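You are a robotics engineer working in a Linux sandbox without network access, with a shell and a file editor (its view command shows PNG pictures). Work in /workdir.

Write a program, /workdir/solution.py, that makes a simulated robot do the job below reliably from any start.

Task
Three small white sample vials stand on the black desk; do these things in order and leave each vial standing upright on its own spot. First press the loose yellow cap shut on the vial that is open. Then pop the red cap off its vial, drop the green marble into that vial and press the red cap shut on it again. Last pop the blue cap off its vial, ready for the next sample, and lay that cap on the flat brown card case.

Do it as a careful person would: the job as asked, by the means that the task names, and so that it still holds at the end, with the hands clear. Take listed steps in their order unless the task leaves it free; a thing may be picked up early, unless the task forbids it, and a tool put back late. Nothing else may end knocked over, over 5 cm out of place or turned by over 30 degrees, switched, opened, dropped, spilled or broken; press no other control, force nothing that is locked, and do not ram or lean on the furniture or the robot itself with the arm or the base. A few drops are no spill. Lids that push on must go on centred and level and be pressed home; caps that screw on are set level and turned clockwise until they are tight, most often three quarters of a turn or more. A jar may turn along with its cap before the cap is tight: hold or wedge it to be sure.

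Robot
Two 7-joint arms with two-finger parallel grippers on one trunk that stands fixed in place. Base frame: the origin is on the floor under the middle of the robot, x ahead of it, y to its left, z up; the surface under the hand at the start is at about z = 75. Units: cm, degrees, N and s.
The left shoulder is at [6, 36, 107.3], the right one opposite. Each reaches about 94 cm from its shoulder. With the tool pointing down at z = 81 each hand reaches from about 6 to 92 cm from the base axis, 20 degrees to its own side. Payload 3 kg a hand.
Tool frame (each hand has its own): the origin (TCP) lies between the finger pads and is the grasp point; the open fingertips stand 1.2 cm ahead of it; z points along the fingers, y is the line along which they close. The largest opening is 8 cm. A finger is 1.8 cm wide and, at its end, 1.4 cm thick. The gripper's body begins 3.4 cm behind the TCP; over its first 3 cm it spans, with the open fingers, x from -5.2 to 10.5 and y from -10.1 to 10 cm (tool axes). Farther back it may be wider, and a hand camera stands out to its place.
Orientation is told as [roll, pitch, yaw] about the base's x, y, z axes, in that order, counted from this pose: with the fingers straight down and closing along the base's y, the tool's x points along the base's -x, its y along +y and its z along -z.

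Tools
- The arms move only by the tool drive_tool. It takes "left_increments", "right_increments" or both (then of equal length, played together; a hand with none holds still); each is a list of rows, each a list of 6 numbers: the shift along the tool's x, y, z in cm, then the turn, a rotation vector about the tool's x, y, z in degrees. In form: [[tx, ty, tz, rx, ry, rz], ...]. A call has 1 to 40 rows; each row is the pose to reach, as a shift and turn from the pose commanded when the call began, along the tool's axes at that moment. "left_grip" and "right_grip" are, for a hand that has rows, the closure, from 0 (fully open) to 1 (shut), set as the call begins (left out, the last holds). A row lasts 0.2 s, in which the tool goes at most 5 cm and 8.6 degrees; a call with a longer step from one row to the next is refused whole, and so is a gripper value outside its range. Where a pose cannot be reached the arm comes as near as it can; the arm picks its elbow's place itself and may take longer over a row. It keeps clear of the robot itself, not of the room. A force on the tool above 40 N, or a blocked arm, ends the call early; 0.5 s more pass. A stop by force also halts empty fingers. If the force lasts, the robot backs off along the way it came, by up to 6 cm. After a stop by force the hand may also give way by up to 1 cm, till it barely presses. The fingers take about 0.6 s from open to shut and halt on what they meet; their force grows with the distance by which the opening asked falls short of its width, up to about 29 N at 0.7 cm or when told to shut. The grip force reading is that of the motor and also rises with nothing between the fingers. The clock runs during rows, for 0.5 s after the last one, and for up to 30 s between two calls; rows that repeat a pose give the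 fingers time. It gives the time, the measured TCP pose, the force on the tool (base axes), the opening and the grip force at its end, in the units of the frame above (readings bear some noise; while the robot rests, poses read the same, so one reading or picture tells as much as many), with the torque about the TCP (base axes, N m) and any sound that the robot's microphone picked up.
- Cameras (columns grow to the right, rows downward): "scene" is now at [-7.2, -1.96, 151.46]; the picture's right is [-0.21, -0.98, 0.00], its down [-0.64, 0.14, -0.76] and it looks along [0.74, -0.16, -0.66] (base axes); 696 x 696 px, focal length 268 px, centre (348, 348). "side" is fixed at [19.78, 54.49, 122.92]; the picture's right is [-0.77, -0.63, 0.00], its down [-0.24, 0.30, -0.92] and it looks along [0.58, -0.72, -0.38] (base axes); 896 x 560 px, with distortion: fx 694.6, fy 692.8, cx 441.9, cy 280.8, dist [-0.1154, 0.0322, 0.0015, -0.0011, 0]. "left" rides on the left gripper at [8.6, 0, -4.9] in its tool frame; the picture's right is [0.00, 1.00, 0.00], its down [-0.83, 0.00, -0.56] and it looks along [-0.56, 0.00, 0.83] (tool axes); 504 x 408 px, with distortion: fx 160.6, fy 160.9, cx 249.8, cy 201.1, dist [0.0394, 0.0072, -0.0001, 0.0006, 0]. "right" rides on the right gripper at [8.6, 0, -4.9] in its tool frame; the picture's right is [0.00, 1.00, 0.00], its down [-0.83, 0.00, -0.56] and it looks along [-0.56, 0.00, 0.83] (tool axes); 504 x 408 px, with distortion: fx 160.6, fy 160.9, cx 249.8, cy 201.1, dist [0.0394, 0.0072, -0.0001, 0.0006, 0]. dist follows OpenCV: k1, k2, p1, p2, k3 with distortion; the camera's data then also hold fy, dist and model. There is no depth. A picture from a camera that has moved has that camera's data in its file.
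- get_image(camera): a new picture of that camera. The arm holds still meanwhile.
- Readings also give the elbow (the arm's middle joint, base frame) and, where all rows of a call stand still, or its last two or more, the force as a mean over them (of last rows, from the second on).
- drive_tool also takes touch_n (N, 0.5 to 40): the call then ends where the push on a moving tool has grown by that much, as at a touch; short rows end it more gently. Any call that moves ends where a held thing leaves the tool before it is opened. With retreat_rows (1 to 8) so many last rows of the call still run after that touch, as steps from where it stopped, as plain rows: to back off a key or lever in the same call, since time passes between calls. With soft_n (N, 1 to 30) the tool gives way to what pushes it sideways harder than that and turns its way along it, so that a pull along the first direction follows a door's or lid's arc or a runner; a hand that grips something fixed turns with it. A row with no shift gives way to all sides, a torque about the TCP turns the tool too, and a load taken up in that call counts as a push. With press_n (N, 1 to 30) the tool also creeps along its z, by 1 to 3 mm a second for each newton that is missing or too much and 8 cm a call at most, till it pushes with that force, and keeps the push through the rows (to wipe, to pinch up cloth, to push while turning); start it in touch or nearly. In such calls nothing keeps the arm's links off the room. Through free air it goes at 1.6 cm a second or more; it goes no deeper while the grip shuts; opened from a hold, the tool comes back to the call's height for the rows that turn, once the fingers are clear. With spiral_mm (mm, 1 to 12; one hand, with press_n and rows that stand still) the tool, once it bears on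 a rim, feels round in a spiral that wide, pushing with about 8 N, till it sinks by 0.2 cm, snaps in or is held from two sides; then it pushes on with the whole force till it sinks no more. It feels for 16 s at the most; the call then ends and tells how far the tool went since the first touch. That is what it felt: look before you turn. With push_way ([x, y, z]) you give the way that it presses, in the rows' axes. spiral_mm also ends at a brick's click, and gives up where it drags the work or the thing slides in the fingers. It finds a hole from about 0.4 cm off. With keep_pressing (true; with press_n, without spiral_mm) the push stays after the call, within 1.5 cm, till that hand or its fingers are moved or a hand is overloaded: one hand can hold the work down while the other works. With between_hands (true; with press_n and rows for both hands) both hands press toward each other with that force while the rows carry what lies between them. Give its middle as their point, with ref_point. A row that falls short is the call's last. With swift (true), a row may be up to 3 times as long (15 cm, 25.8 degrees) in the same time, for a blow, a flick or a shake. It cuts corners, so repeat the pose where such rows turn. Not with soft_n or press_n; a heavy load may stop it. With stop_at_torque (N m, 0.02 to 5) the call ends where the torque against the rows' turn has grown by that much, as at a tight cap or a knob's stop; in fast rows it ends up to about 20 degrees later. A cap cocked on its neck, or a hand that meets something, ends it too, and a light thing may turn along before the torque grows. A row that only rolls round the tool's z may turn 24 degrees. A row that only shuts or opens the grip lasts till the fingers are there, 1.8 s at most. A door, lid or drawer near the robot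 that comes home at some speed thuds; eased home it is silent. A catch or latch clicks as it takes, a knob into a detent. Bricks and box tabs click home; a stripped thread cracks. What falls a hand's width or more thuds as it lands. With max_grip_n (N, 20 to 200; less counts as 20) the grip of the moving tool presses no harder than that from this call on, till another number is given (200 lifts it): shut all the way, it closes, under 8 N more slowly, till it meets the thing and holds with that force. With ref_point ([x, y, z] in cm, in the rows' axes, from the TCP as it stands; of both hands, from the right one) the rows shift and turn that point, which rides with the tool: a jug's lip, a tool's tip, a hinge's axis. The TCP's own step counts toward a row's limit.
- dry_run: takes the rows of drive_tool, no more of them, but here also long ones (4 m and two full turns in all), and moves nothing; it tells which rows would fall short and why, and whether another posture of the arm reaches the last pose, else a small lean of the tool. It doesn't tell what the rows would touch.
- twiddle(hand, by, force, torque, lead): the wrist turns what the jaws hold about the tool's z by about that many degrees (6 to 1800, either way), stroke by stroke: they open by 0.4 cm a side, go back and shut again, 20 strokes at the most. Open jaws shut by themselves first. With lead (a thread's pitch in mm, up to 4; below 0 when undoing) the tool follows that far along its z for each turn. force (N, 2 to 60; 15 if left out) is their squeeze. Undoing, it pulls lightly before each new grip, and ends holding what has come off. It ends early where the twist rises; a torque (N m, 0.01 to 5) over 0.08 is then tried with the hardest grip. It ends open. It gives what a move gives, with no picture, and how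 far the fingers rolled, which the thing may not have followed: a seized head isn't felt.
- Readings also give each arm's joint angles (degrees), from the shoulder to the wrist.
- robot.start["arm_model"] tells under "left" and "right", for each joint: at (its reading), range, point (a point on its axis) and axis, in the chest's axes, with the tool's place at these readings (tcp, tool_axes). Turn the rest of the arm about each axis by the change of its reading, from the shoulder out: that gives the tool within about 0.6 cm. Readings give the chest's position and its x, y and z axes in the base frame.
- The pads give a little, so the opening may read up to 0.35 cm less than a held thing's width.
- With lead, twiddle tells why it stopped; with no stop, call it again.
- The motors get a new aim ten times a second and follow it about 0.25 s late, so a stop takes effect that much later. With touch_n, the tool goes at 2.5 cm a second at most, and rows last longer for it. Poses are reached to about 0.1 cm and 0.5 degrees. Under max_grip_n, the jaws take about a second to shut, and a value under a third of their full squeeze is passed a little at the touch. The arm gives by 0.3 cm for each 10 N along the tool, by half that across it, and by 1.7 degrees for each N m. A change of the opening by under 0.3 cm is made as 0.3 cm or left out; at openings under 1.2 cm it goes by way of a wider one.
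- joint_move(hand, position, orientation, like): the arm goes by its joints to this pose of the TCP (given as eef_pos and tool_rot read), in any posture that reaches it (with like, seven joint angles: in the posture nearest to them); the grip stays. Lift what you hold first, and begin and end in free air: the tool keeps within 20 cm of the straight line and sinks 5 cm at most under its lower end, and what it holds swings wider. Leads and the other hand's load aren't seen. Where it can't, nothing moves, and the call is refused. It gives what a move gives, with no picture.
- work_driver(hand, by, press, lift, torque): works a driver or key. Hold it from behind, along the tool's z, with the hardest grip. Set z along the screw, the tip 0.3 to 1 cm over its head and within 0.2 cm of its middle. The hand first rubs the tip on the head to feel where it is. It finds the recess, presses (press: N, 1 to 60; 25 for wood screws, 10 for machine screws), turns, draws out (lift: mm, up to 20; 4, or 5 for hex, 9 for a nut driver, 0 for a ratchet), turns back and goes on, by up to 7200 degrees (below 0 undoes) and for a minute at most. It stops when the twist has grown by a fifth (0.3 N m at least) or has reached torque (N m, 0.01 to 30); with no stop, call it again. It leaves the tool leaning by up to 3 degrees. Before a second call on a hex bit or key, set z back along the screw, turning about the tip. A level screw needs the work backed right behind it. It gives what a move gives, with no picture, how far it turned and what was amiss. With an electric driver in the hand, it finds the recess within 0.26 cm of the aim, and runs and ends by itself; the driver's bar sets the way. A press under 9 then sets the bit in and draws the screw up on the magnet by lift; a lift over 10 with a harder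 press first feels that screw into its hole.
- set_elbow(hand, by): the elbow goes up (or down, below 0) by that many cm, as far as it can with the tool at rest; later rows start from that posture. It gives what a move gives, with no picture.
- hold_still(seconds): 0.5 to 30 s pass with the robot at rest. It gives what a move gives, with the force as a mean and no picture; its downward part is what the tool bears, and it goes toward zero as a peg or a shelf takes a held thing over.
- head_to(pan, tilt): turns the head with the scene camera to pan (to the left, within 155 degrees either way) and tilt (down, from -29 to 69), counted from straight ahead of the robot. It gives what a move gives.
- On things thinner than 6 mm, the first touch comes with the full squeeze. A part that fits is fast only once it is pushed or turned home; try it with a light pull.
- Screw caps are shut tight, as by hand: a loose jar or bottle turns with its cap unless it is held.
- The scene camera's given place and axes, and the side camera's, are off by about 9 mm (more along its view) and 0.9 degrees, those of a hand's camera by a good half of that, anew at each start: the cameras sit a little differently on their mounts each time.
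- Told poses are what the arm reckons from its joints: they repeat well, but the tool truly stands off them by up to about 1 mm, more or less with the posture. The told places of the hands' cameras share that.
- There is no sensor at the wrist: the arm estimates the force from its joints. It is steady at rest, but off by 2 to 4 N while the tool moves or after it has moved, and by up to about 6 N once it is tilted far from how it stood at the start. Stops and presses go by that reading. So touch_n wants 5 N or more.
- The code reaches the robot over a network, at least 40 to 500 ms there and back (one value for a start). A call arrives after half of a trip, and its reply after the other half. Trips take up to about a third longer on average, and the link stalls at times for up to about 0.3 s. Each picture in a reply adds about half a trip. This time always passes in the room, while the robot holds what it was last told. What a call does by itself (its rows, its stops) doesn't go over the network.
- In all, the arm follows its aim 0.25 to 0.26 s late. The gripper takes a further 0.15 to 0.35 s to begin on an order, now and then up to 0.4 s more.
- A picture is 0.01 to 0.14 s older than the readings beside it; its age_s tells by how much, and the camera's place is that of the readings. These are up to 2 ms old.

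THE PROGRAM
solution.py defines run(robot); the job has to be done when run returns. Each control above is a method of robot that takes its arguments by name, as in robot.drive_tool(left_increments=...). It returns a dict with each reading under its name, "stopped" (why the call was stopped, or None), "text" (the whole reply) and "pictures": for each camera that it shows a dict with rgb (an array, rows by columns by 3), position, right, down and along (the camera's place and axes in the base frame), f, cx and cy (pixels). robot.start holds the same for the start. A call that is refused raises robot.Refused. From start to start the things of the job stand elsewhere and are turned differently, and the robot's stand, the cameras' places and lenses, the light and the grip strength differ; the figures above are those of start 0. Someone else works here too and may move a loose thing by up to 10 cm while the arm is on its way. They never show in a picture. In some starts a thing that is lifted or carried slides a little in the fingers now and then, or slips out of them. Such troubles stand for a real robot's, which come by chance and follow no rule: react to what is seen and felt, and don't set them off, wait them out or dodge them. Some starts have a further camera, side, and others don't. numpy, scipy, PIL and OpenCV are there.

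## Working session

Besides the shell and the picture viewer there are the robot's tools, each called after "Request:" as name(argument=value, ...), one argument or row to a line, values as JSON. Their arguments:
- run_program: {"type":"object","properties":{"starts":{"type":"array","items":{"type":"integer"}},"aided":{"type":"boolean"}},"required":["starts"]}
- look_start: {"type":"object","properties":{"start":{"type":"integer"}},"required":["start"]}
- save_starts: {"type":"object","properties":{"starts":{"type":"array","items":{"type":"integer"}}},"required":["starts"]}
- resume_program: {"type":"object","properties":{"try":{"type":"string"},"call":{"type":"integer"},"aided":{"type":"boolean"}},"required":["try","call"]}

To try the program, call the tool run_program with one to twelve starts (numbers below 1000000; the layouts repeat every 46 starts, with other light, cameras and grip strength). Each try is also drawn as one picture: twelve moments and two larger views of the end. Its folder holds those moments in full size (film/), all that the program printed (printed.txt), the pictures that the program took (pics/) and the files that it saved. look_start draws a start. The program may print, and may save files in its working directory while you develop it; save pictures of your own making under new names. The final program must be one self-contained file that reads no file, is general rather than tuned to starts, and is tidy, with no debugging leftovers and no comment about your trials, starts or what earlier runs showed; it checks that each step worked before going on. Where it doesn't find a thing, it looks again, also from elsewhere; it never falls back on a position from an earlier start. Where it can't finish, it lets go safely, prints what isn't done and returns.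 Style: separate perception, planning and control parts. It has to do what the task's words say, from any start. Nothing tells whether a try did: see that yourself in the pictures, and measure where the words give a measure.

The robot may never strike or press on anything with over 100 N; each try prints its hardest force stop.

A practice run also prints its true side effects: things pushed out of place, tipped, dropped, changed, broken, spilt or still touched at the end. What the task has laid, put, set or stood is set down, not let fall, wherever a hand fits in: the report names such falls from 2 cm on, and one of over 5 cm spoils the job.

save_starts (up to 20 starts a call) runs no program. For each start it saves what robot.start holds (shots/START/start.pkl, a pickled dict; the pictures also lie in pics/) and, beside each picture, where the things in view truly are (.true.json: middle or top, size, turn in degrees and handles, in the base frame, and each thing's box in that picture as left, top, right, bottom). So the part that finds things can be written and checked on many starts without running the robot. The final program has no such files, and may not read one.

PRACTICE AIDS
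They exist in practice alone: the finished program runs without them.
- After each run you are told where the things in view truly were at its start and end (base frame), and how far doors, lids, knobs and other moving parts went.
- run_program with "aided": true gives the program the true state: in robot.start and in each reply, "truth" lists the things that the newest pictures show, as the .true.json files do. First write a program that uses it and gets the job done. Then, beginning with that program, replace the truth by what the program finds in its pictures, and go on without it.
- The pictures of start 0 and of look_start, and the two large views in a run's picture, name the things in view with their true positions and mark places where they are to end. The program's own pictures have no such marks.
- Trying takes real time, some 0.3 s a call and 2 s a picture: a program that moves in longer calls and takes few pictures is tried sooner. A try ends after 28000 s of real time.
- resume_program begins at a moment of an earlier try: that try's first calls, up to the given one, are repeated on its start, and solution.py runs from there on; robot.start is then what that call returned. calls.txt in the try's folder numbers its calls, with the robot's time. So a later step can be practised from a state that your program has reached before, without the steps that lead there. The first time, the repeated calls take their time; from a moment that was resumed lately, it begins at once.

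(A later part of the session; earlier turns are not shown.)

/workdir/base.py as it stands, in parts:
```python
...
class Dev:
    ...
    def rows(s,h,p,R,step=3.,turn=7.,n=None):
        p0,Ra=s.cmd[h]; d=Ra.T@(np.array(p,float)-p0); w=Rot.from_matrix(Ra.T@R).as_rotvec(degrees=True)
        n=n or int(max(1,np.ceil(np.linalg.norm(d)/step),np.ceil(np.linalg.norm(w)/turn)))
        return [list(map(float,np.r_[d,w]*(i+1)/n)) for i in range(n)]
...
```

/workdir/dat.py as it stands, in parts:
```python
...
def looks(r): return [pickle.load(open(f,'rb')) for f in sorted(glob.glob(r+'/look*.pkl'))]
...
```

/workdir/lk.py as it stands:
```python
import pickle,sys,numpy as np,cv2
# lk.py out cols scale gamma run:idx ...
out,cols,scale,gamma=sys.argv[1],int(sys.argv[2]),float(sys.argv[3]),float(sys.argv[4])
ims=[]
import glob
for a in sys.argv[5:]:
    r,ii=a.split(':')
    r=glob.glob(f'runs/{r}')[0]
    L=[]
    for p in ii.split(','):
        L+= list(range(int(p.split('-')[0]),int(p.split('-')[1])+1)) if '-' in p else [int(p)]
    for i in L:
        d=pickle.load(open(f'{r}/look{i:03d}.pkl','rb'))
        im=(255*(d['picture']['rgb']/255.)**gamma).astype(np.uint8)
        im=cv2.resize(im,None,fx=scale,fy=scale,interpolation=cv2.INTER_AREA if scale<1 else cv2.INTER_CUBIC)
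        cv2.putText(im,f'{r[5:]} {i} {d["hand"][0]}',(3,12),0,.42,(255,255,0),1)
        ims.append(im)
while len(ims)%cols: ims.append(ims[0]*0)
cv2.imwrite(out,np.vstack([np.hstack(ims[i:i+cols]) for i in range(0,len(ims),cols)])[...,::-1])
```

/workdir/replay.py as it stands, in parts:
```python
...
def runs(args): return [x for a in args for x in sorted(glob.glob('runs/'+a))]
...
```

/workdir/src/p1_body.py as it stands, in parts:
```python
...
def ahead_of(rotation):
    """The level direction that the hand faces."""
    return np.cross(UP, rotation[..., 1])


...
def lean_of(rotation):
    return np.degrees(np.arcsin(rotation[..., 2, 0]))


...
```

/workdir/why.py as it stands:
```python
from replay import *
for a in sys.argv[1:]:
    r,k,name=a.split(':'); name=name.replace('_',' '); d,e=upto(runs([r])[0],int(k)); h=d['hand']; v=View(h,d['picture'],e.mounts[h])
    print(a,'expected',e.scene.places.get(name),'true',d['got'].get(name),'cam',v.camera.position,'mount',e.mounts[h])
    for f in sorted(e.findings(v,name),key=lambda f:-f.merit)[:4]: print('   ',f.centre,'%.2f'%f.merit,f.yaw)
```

```bash
cd /workdir
grep -n "" runs/015_start27/trace.txt | sed -n '/close_vial\/carry\/go/,$p' | awk 'NR>1' | grep -n "" | sed -n '1,5p' | cut -c1-200; grep -n "image 3[3-9]\|image 4[0-4]" runs/015_start27/trace.txt | cut -c1-120
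```

```text
1:75:62 close_vial/carry/drift/spied/look/look image 13 left
2:76:    blue cap [63.92  5.36 79.45] card [81.96  3.16 75.6 ] yellow vial [62.88 -4.88 77.  ] load [-0.62  0.14  0.9 ]
3:77:63 119.8 close_vial/carry/move ('l', [63.02, -4.87, 83.05], [0.1, -2.7, 1.2], 2.4, 31.9) [26 45  4 91 42 49 66]
4:78:64 121.3 close_vial/carry/ease/move ('l', [63.0, -4.92, 81.26], [0.1, -1.3, 1.7], 2.4, 31.3) [26 47  4 90 42 48 66]
5:79:65 close_vial/carry/spied/look/look image 14 left
199:166 drop_marble/let_go/spied/look/look image 33 left
203:169 close_vial/pick/approach/drift/spied/look/look image 34 left
206:171 close_vial/pick/approach/drift/spied/look/look image 35 left
209:173 close_vial/pick/approach/drift/spied/look/look image 36 left
214:177 close_vial/carry/drift/spied/look/look image 37 left
218:180 close_vial/carry/spied/look/look image 38 left
243:204 recover/set_down/carry/spied/look/look image 39 left
252:212 recover/set_down/carry/spied/look/look image 40 left
262:221 recover/set_down/carry/spied/look/look image 41 left
276:234 find/look_from/spied/look/look image 42 left
287:244 find/look_from/spied/look/look image 43 left
302:258 find/look_from/spied/look/look image 44 right
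```

```bash
cd /workdir && sed -n '203,310p' runs/015_start27/trace.txt | cut -c1-210; python lk.py v/a.png 3 1.0 0.7 '015_start27:36-44'
```

```text
169 close_vial/pick/approach/drift/spied/look/look image 34 left
    card [81.96  3.16 75.6 ] marble [71.29 13.62 76.2 ] red cap [71.49  7.02 75.45] red vial [71.29 13.62 77.  ] yellow cap [62.87 -4.87 79.45]
170 300.9 close_vial/pick/approach/ease/move ('l', [71.47, 7.04, 78.43], [0.8, -2.5, 2.0], 4.56, 0.0) [ 24  51   3  85 -20  43 -86]
171 close_vial/pick/approach/drift/spied/look/look image 35 left
    card [81.96  3.16 75.6 ] red cap [71.48  7.02 75.45] red vial [71.3 13.6 77. ]
172 303.4 close_vial/pick/approach/ease/move ('l', [71.44, 7.06, 76.39], [0.5, -1.6, 1.8], 4.56, 0.0) [ 24  53   2  84 -21  42 -86]
173 close_vial/pick/approach/drift/spied/look/look image 36 left
    red cap [71.47  7.01 75.45] red vial [71.28 13.6  77.  ]
174 305.7 close_vial/pick/clasp/grip ('l', [71.44, 7.06, 76.4], [0.4, -1.6, 1.6], 2.42, 32.3) [ 24  53   2  84 -21  42 -86]
175 306.9 close_vial/pick/back_out/move ('l', [71.43, 7.07, 78.94], [0.8, -1.8, 1.0], 2.42, 31.8) [ 23  50   3  86 -20  44 -86]
176 310.0 close_vial/carry/go/glide ('l', [69.52, 10.72, 82.9], [2.0, -1.1, 1.9], 2.32, 32.1) [ 21  41   2  96 -20  44 -83]
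177 close_vial/carry/drift/spied/look/look image 37 left
    blue cap [63.89  5.3  79.45] card [81.96  3.16 75.6 ] marble [71.25 13.64 76.2 ] red vial [71.25 13.64 77.  ] yellow cap [62.86 -4.88 79.45] load [ 0.23 -0.17  1.07]
178 312.3 close_vial/carry/move ('l', [71.17, 13.19, 83.01], [1.2, -3.4, 2.0], 2.32, 32.0) [ 19  42   2  94 -19  44 -86]
179 313.9 close_vial/carry/ease/move ('l', [71.14, 13.17, 81.27], [0.9, -2.5, 1.6], 2.32, 32.0) [ 19  44   2  94 -20  42 -86]
180 close_vial/carry/spied/look/look image 38 left
    blue cap [63.92  5.32 79.45] card [81.96  3.16 75.6 ] load [ 0.25 -0.15  1.07]
181 315.8 close_vial/carry/ease/move ('l', [71.19, 13.13, 80.96], [1.1, -2.1, 5.9], 2.32, 32.1) [ 19  44   2  94 -20  42 -85]
182 316.8 close_vial/press_until_snap/strain ('l', [71.21, 13.13, 80.93], [0.2, -2.4, 8.4], 2.32, 32.3) [ 19  44   2  94 -20  42 -85]
183 317.8 close_vial/press_until_snap/strain ('l', [71.22, 13.13, 80.91], [0.6, -2.4, 11.9], 2.32, 31.8) [ 19  44   2  94 -20  41 -85]
184 318.9 close_vial/press_until_snap/strain ('l', [71.24, 13.12, 80.91], [0.3, -1.9, 13.7], 2.32, 31.9) [ 19  44   2  94 -20  41 -85]
185 319.9 close_vial/press_until_snap/strain ('l', [71.19, 13.1, 80.76], [0.8, -1.4, 13.9], 2.32, 31.8) [ 19  44   2  94 -20  41 -85]
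186 320.8 close_vial/press_until_snap/strain ('l', [71.19, 13.1, 80.75], [0.5, -1.9, 17.7], 2.32, 32.0) [ 19  44   2  94 -20  41 -85]
187 321.8 close_vial/press_until_snap/strain ('l', [71.22, 13.1, 80.75], [-0.2, -1.6, 21.2], 2.32, 32.3) [ 19  44   2  94 -20  41 -85]
188 322.9 close_vial/press_until_snap/strain ('l', [71.23, 13.09, 80.74], [0.6, -1.2, 24.2], 2.32, 32.2) [ 19  44   2  94 -20  41 -85]
189 323.9 close_vial/press_until_snap/strain ('l', [71.21, 13.07, 80.73], [1.8, -1.2, 26.8], 2.32, 32.1) [ 19  44   2  94 -20  40 -85]
190 324.9 close_vial/press_until_snap/strain ('l', [71.22, 13.07, 80.71], [0.7, -1.7, 30.1], 2.32, 31.9) [ 19  44   2  94 -20  40 -85]
191 325.9 close_vial/press_until_snap/strain ('l', [71.2, 13.06, 80.69], [1.5, -2.0, 32.0], 2.34, 31.7) [ 20  44   2  95 -21  40 -84]
192 326.9 close_vial/press_until_snap/strain ('l', [71.2, 13.1, 80.59], [1.2, -1.7, 33.7], 2.36, 32.1) [ 20  44   2  95 -21  40 -84]
193 327.8 close_vial/press_until_snap/strain ('l', [71.19, 13.12, 80.49], [1.4, -2.5, 35.3], 2.38, 31.7) [ 20  44   2  95 -21  40 -84]
194 328.8 close_vial/press_until_snap/strain ('l', [71.11, 13.18, 79.83], [5.2, -4.0, 27.2], 2.46, 31.4) [ 20  45   2  95 -21  39 -84]
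195 329.9 close_vial/press_until_snap/strain ('l', [71.12, 13.2, 79.81], [0.5, -3.3, 32.4], 2.44, 32.2) [ 20  45   2  95 -21  39 -84]
196 330.9 close_vial/press_until_snap/strain ('l', [71.1, 13.19, 79.49], [2.4, -3.1, 29.6], 2.44, 32.3) [ 20  45   2  94 -21  39 -84]
197 332.0 close_vial/press_until_snap/strain ('l', [71.11, 13.18, 79.47], [1.1, -2.2, 2.3], 2.44, 32.1) [ 19  46   2  94 -21  41 -85]
198 334.0 <module>/recover/back_out/move ('l', [69.32, 10.15, 82.93], [-0.1, -2.6, 1.6], 2.44, 31.7) [ 22  41   3  96 -21  44 -82]
199 343.5 recover/set_down/carry/go/glide ('l', [70.57, 8.53, 78.99], [-0.3, -1.8, 1.7], 2.44, 32.3) [ 24  50   1  86 -13  47 -68]
200 346.8 recover/set_down/carry/go/glide ('l', [72.44, 6.05, 79.02], [0.8, -1.9, 1.8], 2.44, 32.3) [ 25  55  -1  75  -3  53 -45]
201 350.0 recover/set_down/carry/go/glide ('l', [74.21, 3.73, 79.22], [-1.2, -0.9, 0.6], 2.44, 32.4) [ 28  59  -4  69   4  53 -19]
202 351.8 recover/set_down/carry/move ('l', [71.63, 6.12, 79.31], [0.0, -0.5, 1.4], 2.44, 31.9) [ 27  52  -4  82   4  47 -20]
203 353.3 recover/set_down/carry/ease/move ('l', [71.63, 6.13, 77.54], [0.2, -1.8, 0.9], 2.44, 32.0) [ 27  54  -3  81   4  45 -20]
204 recover/set_down/carry/spied/look/look image 39 left
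    blue cap [64.02  5.23 79.45] load [ 0.25 -0.15  1.07]
205 355.2 recover/set_down/carry/ease/move ('l', [71.59, 6.11, 76.85], [1.5, -1.2, 0.4], 2.44, 31.9) [ 27  54  -3  81   4  45 -20]
206 356.6 recover/set_down/feels_support/move ('l', [71.63, 6.12, 76.26], [0.9, -0.9, 1.2], 2.44, 31.8) [ 27  55  -3  81   4  44 -20]
207 357.6 recover/set_down/feels_support/move ('l', [71.6, 6.13, 76.8], [0.3, -3.0, -0.2], 2.44, 32.4) [ 27  54  -3  81   4  45 -20]
208 359.4 <module>/recover/back_out/move ('l', [74.16, 3.75, 79.26], [-0.3, -1.2, 1.7], 2.44, 32.0) [ 28  58  -3  70   4  52 -19]
209 368.7 recover/set_down/carry/go/glide ('l', [75.42, 1.93, 79.25], [0.0, -1.3, 1.3], 2.44, 32.0) [29 63 -5 60  5 57 -8]
210 370.5 recover/set_down/carry/move ('l', [72.48, 3.75, 79.35], [0.6, -2.7, 1.1], 2.44, 32.0) [ 30  55  -6  76   7  50 -10]
211 372.1 recover/set_down/carry/ease/move ('l', [72.46, 3.76, 77.55], [0.3, -2.3, 1.5], 2.44, 31.3) [ 30  57  -6  75   7  48 -10]
212 recover/set_down/carry/spied/look/look image 40 left
    load [ 0.25 -0.15  1.07]
213 374.0 recover/set_down/carry/ease/move ('l', [72.44, 3.77, 76.82], [0.4, -2.9, 0.9], 2.44, 31.8) [ 30  58  -6  75   7  48 -10]
214 375.4 recover/set_down/feels_support/move ('l', [72.46, 3.75, 76.25], [0.7, -3.0, 1.3], 2.44, 32.1) [ 30  58  -6  74   7  48 -10]
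215 376.5 recover/set_down/feels_support/move ('l', [72.42, 3.77, 76.83], [0.0, -3.4, 1.0], 2.44, 32.2) [ 30  58  -6  75   7  48 -10]
216 378.2 <module>/recover/back_out/move ('l', [75.44, 1.87, 79.27], [1.3, -0.9, -0.3], 2.44, 33.0) [30 64 -6 60  6 57 -8]
217 388.1 recover/set_down/carry/go/glide ('l', [75.02, 0.65, 79.32], [0.2, -1.6, 0.9], 2.44, 32.1) [31 64 -7 59  8 57  2]
218 389.4 recover/set_down/carry/go/glide ('l', [75.02, 0.69, 79.28], [-0.9, -1.1, 1.7], 2.44, 32.1) [0 0 0 0 0 0 0]
219 391.2 recover/set_down/carry/move ('l', [71.7, 2.0, 79.33], [0.5, -2.2, 1.3], 2.44, 32.1) [27 55  1 76 -1 49  6]
220 392.8 recover/set_down/carry/ease/move ('l', [71.77, 1.98, 77.62], [0.6, -3.2, 1.5], 2.44, 31.8) [27 57  1 74 -1 48  6]
221 recover/set_down/carry/spied/look/look image 41 left
    load [ 0.25 -0.15  1.07]
222 394.6 recover/set_down/carry/ease/move ('l', [71.7, 1.99, 76.87], [0.0, -3.6, 0.5], 2.44, 32.0) [27 58  1 74 -1 48  6]
223 395.9 recover/set_down/feels_support/move ('l', [71.73, 2.0, 76.22], [0.0, -3.5, 1.2], 2.44, 32.1) [27 59  1 74 -1 48  6]
224 396.9 recover/set_down/feels_support/move ('l', [71.74, 2.01, 76.82], [1.2, -2.7, 1.2], 2.44, 31.5) [27 58  1 74 -1 48  6]
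225 401.6 find/look_from/go/glide ('l', [71.06, 2.59, 84.51], [2.0, -4.2, 1.1], 2.44, 31.8) [ 24  50   4  75  -5  59 -12]
226 405.4 find/look_from/go/glide ('l', [69.62, 3.67, 84.5], [0.7, -1.6, 1.2], 2.44, 32.1) [ 24  49   7  78 -16  61 -43]
227 406.8 find/look_from/go/glide ('l', [69.63, 3.71, 84.52], [0.5, -2.7, 1.0], 2.44, 32.4) [-1  0  1  0 -1  0  0]
228 410.6 find/look_from/go/glide ('l', [67.93, 4.88, 84.42], [1.7, -3.0, 1.0], 2.44, 32.1) [ 37  42  -9  92 -15  48 -76]
229 412.0 find/look_from/go/glide ('l', [67.99, 4.89, 84.33], [1.2, -3.3, -0.4], 2.44, 32.4) [0 0 0 0 0 0 0]
230 415.8 find/look_from/go/glide ('l', [66.3, 6.47, 84.35], [0.0, -4.1, 0.9], 2.44, 32.8) [  48   37  -22  109  -17   24 -107]
231 417.4 find/look_from/go/glide ('l', [66.28, 6.43, 84.34], [2.0, -2.4, 2.2], 2.44, 31.7) [ 0  0  0  0  1  0 -1]
232 421.1 find/look_from/go/glide ('l', [64.81, 8.12, 85.45], [-0.2, -2.9, -1.1], 2.44, 32.2) [  47   33  -22  123   -4   -2 -153]
233 423.0 find/look_from/go/glide ('l', [64.86, 8.12, 85.47], [-0.6, -1.8, 0.4], 2.44, 32.2) [-1  0  1  1 -4 -1  3]
234 find/look_from/spied/look/look image 42 left
    blue cap [63.92  5.36 79.45] card [81.96  3.16 75.6 ] marble [71.24 13.61 76.2 ] red vial [71.24 13.61 77.  ] yellow cap [62.85 -4.89 79.45] load [-0.39 -0.04  0.7 ]
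235 428.0 find/look_from/go/glide ('l', [66.16, 7.84, 84.23], [1.8, -3.5, 0.4], 2.44, 32.3) [  79   53  -52  111   36   23 -143]
236 429.7 find/look_from/go/glide ('l', [66.17, 7.92, 84.31], [0.0, -3.9, 2.1], 2.44, 32.4) [ 1  0 -1  0  2  0 -1]
237 433.3 find/look_from/go/glide ('l', [67.59, 7.71, 84.25], [0.4, -2.0, 0.9], 2.44, 31.7) [ 68  52 -45  97  14  44 -96]
238 434.9 find/look_from/go/glide ('l', [67.64, 7.66, 84.29], [0.5, -0.9, 0.2], 2.44, 31.7) [-2 -1  2  0 -2  0  1]
239 438.5 find/look_from/go/glide ('l', [68.92, 7.54, 84.23], [0.7, -1.7, 0.3], 2.44, 32.4) [ 46  50 -23  81   0  63 -58]
240 439.8 find/look_from/go/glide ('l', [68.95, 7.5, 84.25], [0.1, -0.6, 0.9], 2.44, 32.1) [-1  0  1  0 -1  0  0]
241 443.4 find/look_from/go/glide ('l', [70.19, 7.34, 84.27], [0.2, -2.7, 2.5], 2.44, 32.1) [ 35  54 -14  68   4  74 -28]
242 444.6 find/look_from/go/glide ('l', [70.24, 7.41, 84.3], [0.0, -1.6, 1.5], 2.44, 31.3) [0 0 1 0 0 0 0]
243 448.2 find/look_from/go/glide ('l', [71.25, 7.12, 87.08], [-1.3, -1.7, 1.3], 2.44, 32.3) [28 54 -6 63  5 78 -2]
244 find/look_from/spied/look/look image 43 left
    blue cap [63.99  5.31 79.45] card [81.96  3.16 75.6 ] red vial [71.21 13.61 77.  ] yellow cap [62.86 -4.89 79.45] load [-0.54  0.06  0.66]
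245 453.0 find/look_from/park/go/glide ('l', [66.7, 11.13, 80.73], [0.3, -2.4, 2.6], 2.44, 31.9) [28 46 -7 89  6 59 -2]
246 456.6 find/look_from/park/go/glide ('l', [58.28, 18.48, 80.68], [0.0, -2.1, 0.4], 2.44, 31.5) [ 26  29  -8 120   7  39  -3]
247 460.2 find/look_from/park/go/glide ('l', [49.97, 25.8, 80.66], [-0.8, -1.8, 1.5], 2.44, 31.8) [ 24  17 -10 144   8  23  -5]
248 461.5 find/look_from/park/go/glide ('l', [49.98, 25.82, 80.64], [-1.3, -1.8, 2.0], 2.44, 32.0) [0 0 0 0 0 0 0]
249 464.8 find/look_from/park/go/glide ('l', [43.98, 31.07, 83.58], [-0.2, -2.0, 2.8], 2.44, 32.4) [ 11   3  -3 159   0  18  -2]
250 468.3 find/look_from/park/go/glide ('l', [43.98, 31.07, 96.46], [0.1, -1.8, 2.2], 2.44, 31.5) [ 10 -19  -3 156  -2  43  -1]
251 471.7 find/look_from/park/go/glide ('l', [43.94, 31.02, 109.35], [1.5, -3.9, 0.6], 2.44, 31.7) [ 10 -30  -2 145  -1  65  -1]
252 475.6 find/look_from/go/travel ('r', [49.96, -24.85, 107.96], [2.1, 0.9, 0.7], 4.62, 0.1) [-1  0  1  0  0  0  0]
253 478.0 find/look_from/go/travel ('r', [54.65, -17.56, 105.82], [1.2, 2.3, 1.3], 4.62, 0.1) [0 0 0 0 0 0 0]
254 480.2 find/look_from/go/travel ('r', [57.72, -9.16, 103.98], [1.0, 1.1, 0.9], 4.62, 0.0) [-12   0  12   0   0   0   0]
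255 482.5 find/look_from/go/travel ('r', [58.48, 0.35, 103.47], [0.6, 1.6, 1.1], 4.62, 0.0) [-4  0  4  0 -3  0  2]
256 484.0 find/look_from/go/travel ('r', [62.43, 3.95, 96.4], [1.7, 1.0, 0.8], 4.62, 0.0) [-2  0  2  0 -2  0  1]
257 485.4 find/look_from/go/travel ('r', [65.11, 4.96, 85.47], [1.5, 1.6, 0.9], 4.62, 0.0) [-1  0  1  0 -3  0  2]
258 find/look_from/spied/look/look image 44 right
    blue cap [63.87  5.37 79.45] card [81.96  3.16 75.6 ] red vial [71.22 13.66 77.  ]
259 488.4 find/look_from/go/travel ('r', [65.17, 4.92, 89.51], [1.5, 3.3, 0.3], 4.62, 0.0) [-2  0  1  0 -4  0  3]
260 490.6 find/look_from/go/travel ('r', [65.97, 9.25, 86.32], [1.7, 1.6, 1.3], 4.62, 0.1) [-2  0  2  0 -3  0  2]
261 492.8 find/look_from/go/travel ('r', [66.49, 9.48, 85.46], [1.2, 0.5, 0.0], 4.62, 0.1) [-1  0  1  0 -1  0  1]
262 495.0 find/look_from/go/travel ('r', [67.32, 5.4, 87.01], [1.1, 1.8, 0.6], 4.62, 0.1) [0 0 0 0 0 0 0]
263 find/look_from/spied/look/look image 45 right
    blue cap [63.95  5.51 79.45] card [81.96  3.16 75.6 ] red vial [71.28 13.64 77.  ] yellow cap [62.85 -4.77 79.45]
264 497.5 find/overlook/grip ('l', [43.96, 31.02, 109.32], [1.2, -1.9, 1.9], 8.0, 0.0) [ 10 -30  -2 145  -1  65  -1] heard: thud, thud
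```

View /workdir/v/a.png

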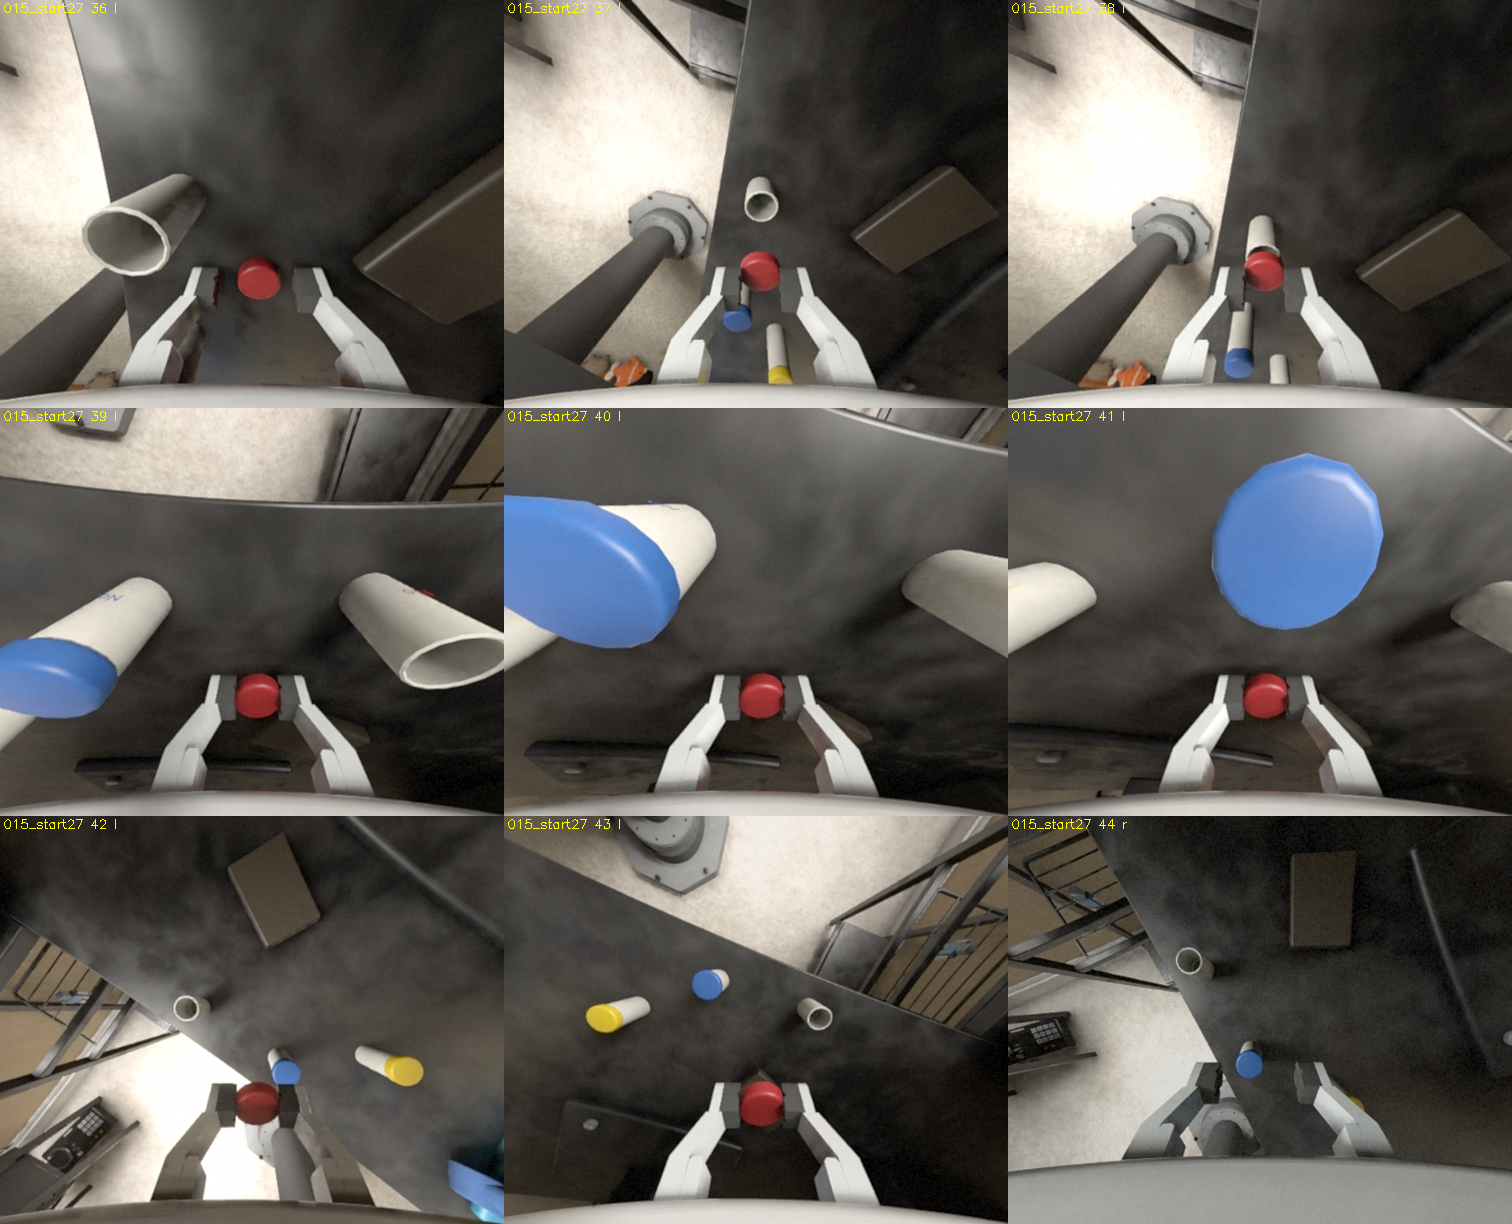

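```bash
cd /workdir && cat > e13.py <<'EOF'
from replay import *
for r in runs(sys.argv[1:]):
    for i,d in enumerate(looks(r)):
        if d['load'] and d['load'][0] in d['got']:
            p,R=d['pose']; n,c,l=d['load']; t=(d['got'][n]-p)@R
            dv=R@(t-c)
            if len(sys.argv)==2 and '*' not in sys.argv[1] or np.linalg.norm(t-c)>.3: print(r[5:],i,n,'before',c,'true',t,'world diff',dv,'lean %.0f/%.0f'%(lean_of(R),l),'w',d['width'])
EOF
python e13.py 015_start27; echo; python e13.py '012*' '013*' '014*' '015*'
```

```text
015_start27 13 yellow cap before [-0.6  -0.    0.91] true [-0.54  0.07  0.89] world diff [-0.08 -0.01  0.05] lean 33/33 w 2.4
015_start27 14 yellow cap before [-0.62  0.14  0.9 ] true [-0.67  0.03  0.93] world diff [ 0.12 -0.02 -0.05] lean 33/33 w 2.4
015_start27 22 red cap before [-0.64 -0.    0.83] true [-0.71  0.04  0.69] world diff [ 0.09 -0.11  0.06] lean 40/64 w 2.42
015_start27 31 marble before [-0.15 -0.    0.63] true [-0.16 -0.01  0.73] world diff [-0.01  0.01 -0.1 ] lean 12/12 w 1.44
015_start27 32 marble before [-0.12 -0.15  0.64] true [-0.13 -0.02  0.64] world diff [ 0.13 -0.03  0.  ] lean 12/12 w 1.44
015_start27 37 red cap before [-0.23 -0.    0.97] true [-0.12 -0.09  1.35] world diff [ 0.02  0.2  -0.35] lean 12/12 w 2.32
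015_start27 38 red cap before [ 0.23 -0.17  1.07] true [-0.06 -0.09  1.36] world diff [-0.05 -0.24 -0.35] lean 12/12 w 2.32
015_start27 39 red cap before [ 0.25 -0.15  1.07] true [ 0.17 -0.03  0.28] world diff [0.14 0.04 0.79] lean 0/12 w 2.44
015_start27 40 red cap before [ 0.25 -0.15  1.07] true [0.19 0.07 0.28] world diff [0.17 0.16 0.79] lean 0/12 w 2.44
015_start27 41 red cap before [ 0.25 -0.15  1.07] true [ 0.19 -0.    0.18] world diff [0.11 0.11 0.89] lean 0/12 w 2.44
015_start27 42 red cap before [ 0.25 -0.15  1.07] true [ 0.08 -0.08  0.22] world diff [-0.58  0.02  0.65] lean 30/12 w 2.44
015_start27 43 red cap before [-0.39 -0.04  0.7 ] true [0.14 0.03 0.18] world diff [-0.32  0.21  0.64] lean 15/12 w 2.44

014_start17 33 red cap before [-0.61  0.    0.91] true [-0.49 -0.05  1.4 ] world diff [ 0.29  0.23 -0.35] lean 33/33 w 2.32
014_start17 34 red cap before [-0.18 -0.19  1.19] true [-0.58  0.02  1.34] world diff [-0.12 -0.31 -0.35] lean 33/33 w 2.32
014_start18 43 blue cap before [-0.6   0.04  0.87] true [-0.34  0.01  0.61] world diff [0.01 0.03 0.37] lean 46/64 w 2.4
014_start20 22 red cap before [-0.6   0.    0.91] true [-0.82 -0.04  0.7 ] world diff [-0.25  0.17 -0.03] lean 51/64 w 2.44
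014_start21 42 blue cap before [-0.68 -0.    0.76] true [-0.59  0.05  1.07] world diff [ 0.26 -0.14 -0.13] lean 51/64 w 2.41
015_start27 37 red cap before [-0.23 -0.    0.97] true [-0.12 -0.09  1.35] world diff [ 0.02  0.2  -0.35] lean 12/12 w 2.32
015_start27 38 red cap before [ 0.23 -0.17  1.07] true [-0.06 -0.09  1.36] world diff [-0.05 -0.24 -0.35] lean 12/12 w 2.32
015_start27 39 red cap before [ 0.25 -0.15  1.07] true [ 0.17 -0.03  0.28] world diff [0.14 0.04 0.79] lean 0/12 w 2.44
015_start27 40 red cap before [ 0.25 -0.15  1.07] true [0.19 0.07 0.28] world diff [0.17 0.16 0.79] lean 0/12 w 2.44
015_start27 41 red cap before [ 0.25 -0.15  1.07] true [ 0.19 -0.    0.18] world diff [0.11 0.11 0.89] lean 0/12 w 2.44
015_start27 42 red cap before [ 0.25 -0.15  1.07] true [ 0.08 -0.08  0.22] world diff [-0.58  0.02  0.65] lean 30/12 w 2.44
015_start27 43 red cap before [-0.39 -0.04  0.7 ] true [0.14 0.03 0.18] world diff [-0.32  0.21  0.64] lean 15/12 w 2.44
```

```bash
cd /workdir && grep -n -A1 "drop_marble/pick/approach/drift" runs/015_start25/trace.txt | cut -c1-200 | head -20; grep -n -A1 "drop_marble/pick/approach/drift" runs/015_start27/trace.txt | cut -c1-200 | head -20; python - <<'EOF'
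import pickle
for i in (36,37,38,39):
    d=pickle.load(open(f'runs/015_start27/look{i:03d}.pkl','rb')); print([t for t in d['truth'] if 'lid' in t['name'] and t['centre'][0]>68])
EOF
```

```text
152:128 drop_marble/pick/approach/drift/spied/look/look image 24 right
153-    blue cap [64.06 -8.76 79.45] card [ 80.92 -14.33  75.6 ] marble [66.85 -6.06 75.8 ] red cap [75.19 -7.15 75.45] red vial [71.45 -0.69 77.  ]
--
155:130 drop_marble/pick/approach/drift/spied/look/look image 25 right
156-    blue cap [64.04 -8.74 79.45]
--
168:140 drop_marble/pick/approach/drift/spied/look/look image 28 right
169-    blue cap [64.09 -8.75 79.45] card [ 80.92 -14.33  75.6 ] marble [66.86 -6.09 75.8 ] red vial [71.5  -0.68 77.  ]
--
171:142 drop_marble/pick/approach/drift/spied/look/look image 29 right
172-    blue cap [64.07 -8.77 79.45] marble [66.85 -6.09 75.8 ] red cap [75.22 -7.1  75.45]
--
174:144 drop_marble/pick/approach/drift/spied/look/look image 30 right
175-    blue cap [64.08 -8.77 79.45] marble [66.85 -6.1  75.8 ] red cap [75.27 -7.07 75.45]
163:139 drop_marble/pick/approach/drift/spied/look/look image 24 left
164-    marble [74.59 20.18 75.8 ] red vial [71.35 13.66 77.  ]
--
166:141 drop_marble/pick/approach/drift/spied/look/look image 25 left
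167-    marble [74.59 20.18 75.8 ] red vial [71.31 13.58 77.  ]
--
169:143 drop_marble/pick/approach/drift/spied/look/look image 26 left
170-   
--
178:150 drop_marble/pick/approach/drift/spied/look/look image 28 left
179-    blue cap [63.95  5.37 79.45] marble [74.48 20.1  75.8 ] red cap [71.6   7.09 75.45]
--
181:152 drop_marble/pick/approach/drift/spied/look/look image 29 left
182-    marble [74.49 20.09 75.8 ]
--
184:154 drop_marble/pick/approach/drift/spied/look/look image 30 left
185-    marble [74.48 20.07 75.8 ]
[{'name': 'sample vial lid', 'centre': [71.6, 7.0, 75.4], 'size': [2.6, 2.6, 0.9], 'yaw': -121.0, 'tilt': 0, 'foot_top_z': [75.0, 75.9]}]
[{'name': 'sample vial lid', 'centre': [69.5, 10.8, 81.6], 'size': [2.6, 2.6, 0.9], 'yaw': -111.0, 'tilt': 2, 'foot_top_z': [81.1, 82.1]}]
[{'name': 'sample vial lid', 'centre': [71.2, 13.4, 79.9], 'size': [2.6, 2.6, 0.9], 'yaw': -111.0, 'tilt': 2, 'foot_top_z': [79.4, 80.4]}]
[{'name': 'sample vial lid', 'centre': [71.5, 6.2, 77.3], 'size': [2.6, 2.6, 0.9], 'yaw': -33.0, 'tilt': 11, 'foot_top_z': [76.6, 78.1]}]
```

```bash
cd /workdir && python why.py '015_start25:25:marble' '015_start27:26:marble'; python lk.py v/b.png 2 1.3 0.7 '015_start25:25' '015_start27:26'; rm -f /tmp/m_015*; python why2.py '015_start27:26:marble' '015_start27:25:marble' '015_start25:25:marble'
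```

```text
015_start25:25:marble expected [66.85 -6.06 75.8 ] true [66.8 -6.1 75.8] cam [ 61.47 -11.46  85.09] mount [-0.09 -0.16 -0.1  -0.43  0.28 -0.38]
015_start27:26:marble expected [74.59 20.18 75.8 ] true [74.5 20.1 75.8] cam [68.81 11.99 79.12] mount [-0.36 -0.61 -0.23  0.6  -0.43  0.09]
    [75.2  22.18 75.8 ] 0.28 None
    [74.36 20.76 75.8 ] 0.18 None
    [74.25 20.53 75.8 ] 0.18 None
015_start27:26:marble [ 0.21  1.14 -0.35] 0.18
015_start27:26:marble [ 0.33  1.39 -0.35] 0.18
015_start27:26:marble [ 1.24  2.92 -0.35] 0.29
015_start27:25:marble [ 0.48  0.61 -0.35] 0.85
015_start27:25:marble [ 0.54  0.72 -0.35] 0.67
015_start27:25:marble [ 1.45  2.18 -0.35] 0.36
```

View /workdir/v/b.png

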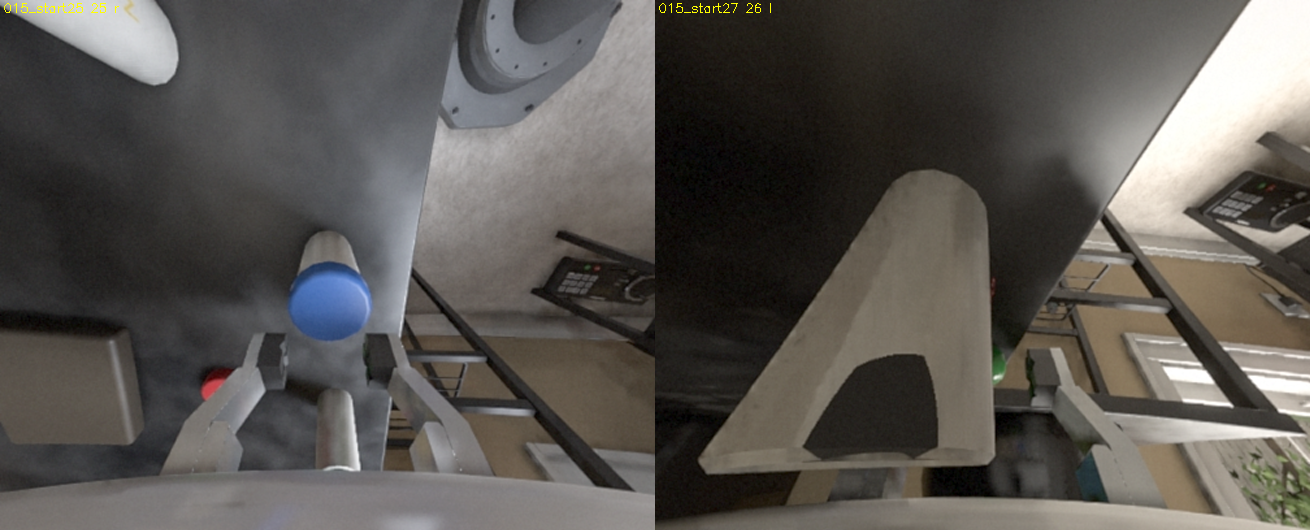

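```bash
cd /workdir && cat > e14.py <<'EOF'
from replay import *
import re
for r in runs(sys.argv[1:]):
    L=looks(r); T=open(r+'/trace.txt').read().split('\n'); out=r[5:]; true={}
    for i,d in enumerate(L):
        true.update(d['got'])
        if d['load'] and d.get('where','').startswith('close_vial/carry/spied') and d['load'][0] in d['got']:
            k=[j for j,l in enumerate(T) if l.endswith(f"image {i} {d['hand']}")][0]; rows=[]
            for l in T[k+2:]:
                m=re.search(r"\('.', (\[.*?\]), (\[.*?\])",l)
                if not m or not('ease' in l or 'strain' in l): break
                rows.append((np.array(eval(m[1])),eval(m[2])[2],'snap' in l.split(')')[-1]))
            n=d['load'][0]; v=true[n.split()[0]+' vial']; off=lambda p:(d['got'][n]+p-d['pose'][0]-v)[:2]
            s=[j for j,x in enumerate(rows) if x[2]]; j=s[0]-1 if s else 6
            ah=ahead_of(d['pose'][1])[:2]; sd=d['pose'][1][:2,1]; o0=off(rows[0][0]); o=off(rows[j][0])
            out+=' | %s first (%.2f,%.2f) pressed (%.2f,%.2f) %.2f F %.0f-%.0f %s lean %.0f'%(n[0],o0@ah,o0@sd,o@ah,o@sd,np.linalg.norm(o),rows[0][1],rows[j][1],'' if s else 'NO',d['load'][2])
    print(out)
EOF
python e14.py '013*' '014*' '015*'
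```

```text
013_start6 | y first (-0.08,-0.09) pressed (-0.13,-0.11) 0.17 F 1-16  lean 24 | r first (0.05,0.07) pressed (0.02,0.08) 0.08 F 2-21  lean 0
013_start7 | y first (-0.00,-0.04) pressed (-0.04,-0.10) 0.11 F 3-18  lean 24 | r first (-0.02,0.13) pressed (-0.10,0.23) 0.25 F 0-15  lean 40
013_start8 | y first (-0.02,0.26) pressed (-0.01,0.11) 0.11 F -2-13  lean 33 | r first (-0.02,-0.14) pressed (0.02,-0.06) 0.07 F 2-12  lean 24
013_start9 | y first (-0.07,0.05) pressed (-0.12,-0.03) 0.12 F 1-12  lean 33 | r first (0.11,-0.09) pressed (0.11,0.01) 0.11 F 0-20  lean 40
014_start10 | y first (0.01,-0.01) pressed (-0.02,-0.08) 0.09 F 0-13  lean 33 | r first (-0.01,-0.01) pressed (-0.11,0.09) 0.14 F -1-15  lean 12
014_start11 | y first (-0.05,0.14) pressed (-0.08,0.11) 0.14 F -0-9  lean 24 | r first (0.19,-0.02) pressed (0.24,0.13) 0.27 F 0-17  lean 0
014_start12 | y first (0.14,-0.21) pressed (0.07,-0.27) 0.28 F -1-16  lean 33
014_start13 | y first (-0.01,-0.13) pressed (-0.06,-0.21) 0.22 F 1-19  lean 24 | r first (0.09,0.02) pressed (0.09,0.11) 0.14 F 1-17  lean 24
014_start14 | y first (-0.01,-0.10) pressed (-0.07,-0.23) 0.24 F 1-21  lean 33 | r first (-0.01,-0.02) pressed (0.10,-0.11) 0.14 F 1-22  lean 12
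014_start15 | y first (-0.08,0.02) pressed (-0.08,-0.09) 0.12 F 0-18  lean 24 | r first (-0.02,-0.03) pressed (0.06,-0.01) 0.06 F 2-21  lean 33
014_start16 | y first (0.08,0.00) pressed (0.00,-0.04) 0.04 F 3-18  lean 24 | r first (-0.09,0.01) pressed (-0.12,0.03) 0.12 F 4-9  lean 12
014_start17 | y first (-0.10,0.05) pressed (-0.11,-0.04) 0.12 F 0-14  lean 24 | r first (-0.24,0.10) pressed (-0.22,0.10) 0.24 F 3-10  lean 33
014_start18 | y first (-0.09,0.01) pressed (-0.14,0.07) 0.15 F 2-19  lean 12 | r first (-0.01,0.12) pressed (0.13,0.16) 0.21 F 2-12  lean 40
014_start19 | y first (-0.08,-0.11) pressed (-0.21,-0.16) 0.26 F 1-16  lean 24 | r first (0.02,0.10) pressed (0.05,0.14) 0.14 F 1-20  lean 12
014_start20 | y first (0.02,-0.00) pressed (-0.06,-0.07) 0.09 F -1-10  lean 24
014_start21 | y first (0.01,-0.15) pressed (-0.07,-0.23) 0.24 F 3-17  lean 24 | r first (0.06,0.14) pressed (0.05,0.13) 0.14 F 1-16  lean 24
015_start12 | y first (0.05,-0.02) pressed (-0.04,-0.15) 0.16 F 1-18  lean 24 | r first (0.03,0.01) pressed (0.07,-0.09) 0.11 F -1-15  lean 12
015_start13 | y first (0.03,0.02) pressed (-0.00,-0.10) 0.10 F 2-19  lean 24
015_start18 | y first (0.03,-0.06) pressed (-0.11,0.03) 0.11 F 2-19  lean 12 | r first (-0.08,0.03) pressed (0.05,0.12) 0.13 F 1-12  lean 33
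015_start20 | y first (-0.06,0.08) pressed (-0.03,0.02) 0.04 F 3-14  lean 33 | r first (-0.01,-0.07) pressed (-0.03,-0.01) 0.03 F -1-14  lean 33
015_start22 | y first (0.03,0.05) pressed (-0.00,-0.04) 0.04 F 2-22  lean 33 | r first (0.13,0.01) pressed (0.08,0.10) 0.13 F 2-12  lean 24
015_start23 | y first (0.12,0.02) pressed (0.04,0.06) 0.07 F -0-15  lean 0 | r first (0.01,-0.11) pressed (0.10,-0.08) 0.13 F 1-11  lean 24
015_start24 | y first (-0.00,-0.02) pressed (-0.01,-0.12) 0.13 F 0-15  lean 24 | r first (-0.01,-0.09) pressed (0.07,-0.07) 0.10 F 0-18  lean 24
015_start25 | y first (-0.12,-0.01) pressed (-0.14,0.02) 0.14 F 1-12  lean 33 | r first (0.02,-0.08) pressed (0.11,0.02) 0.12 F 1-20  lean 40
015_start26 | y first (0.03,0.00) pressed (-0.06,-0.05) 0.08 F -0-12  lean 33 | r first (-0.02,-0.03) pressed (-0.00,0.06) 0.06 F 2-15  lean 33
015_start27 | y first (-0.06,0.01) pressed (-0.04,-0.12) 0.13 F 1-20  lean 33 | r first (-0.24,0.06) pressed (-0.25,0.10) 0.27 F 6-21 NO lean 12
015_start28 | y first (-0.02,0.05) pressed (-0.04,-0.08) 0.09 F 1-20  lean 24 | r first (0.06,0.13) pressed (0.11,0.06) 0.13 F 0-13  lean 24
015_start29 | y first (-0.09,0.01) pressed (-0.17,-0.01) 0.17 F -0-16  lean 12 | r first (0.03,0.04) pressed (0.03,0.10) 0.10 F -0-18  lean 40
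```

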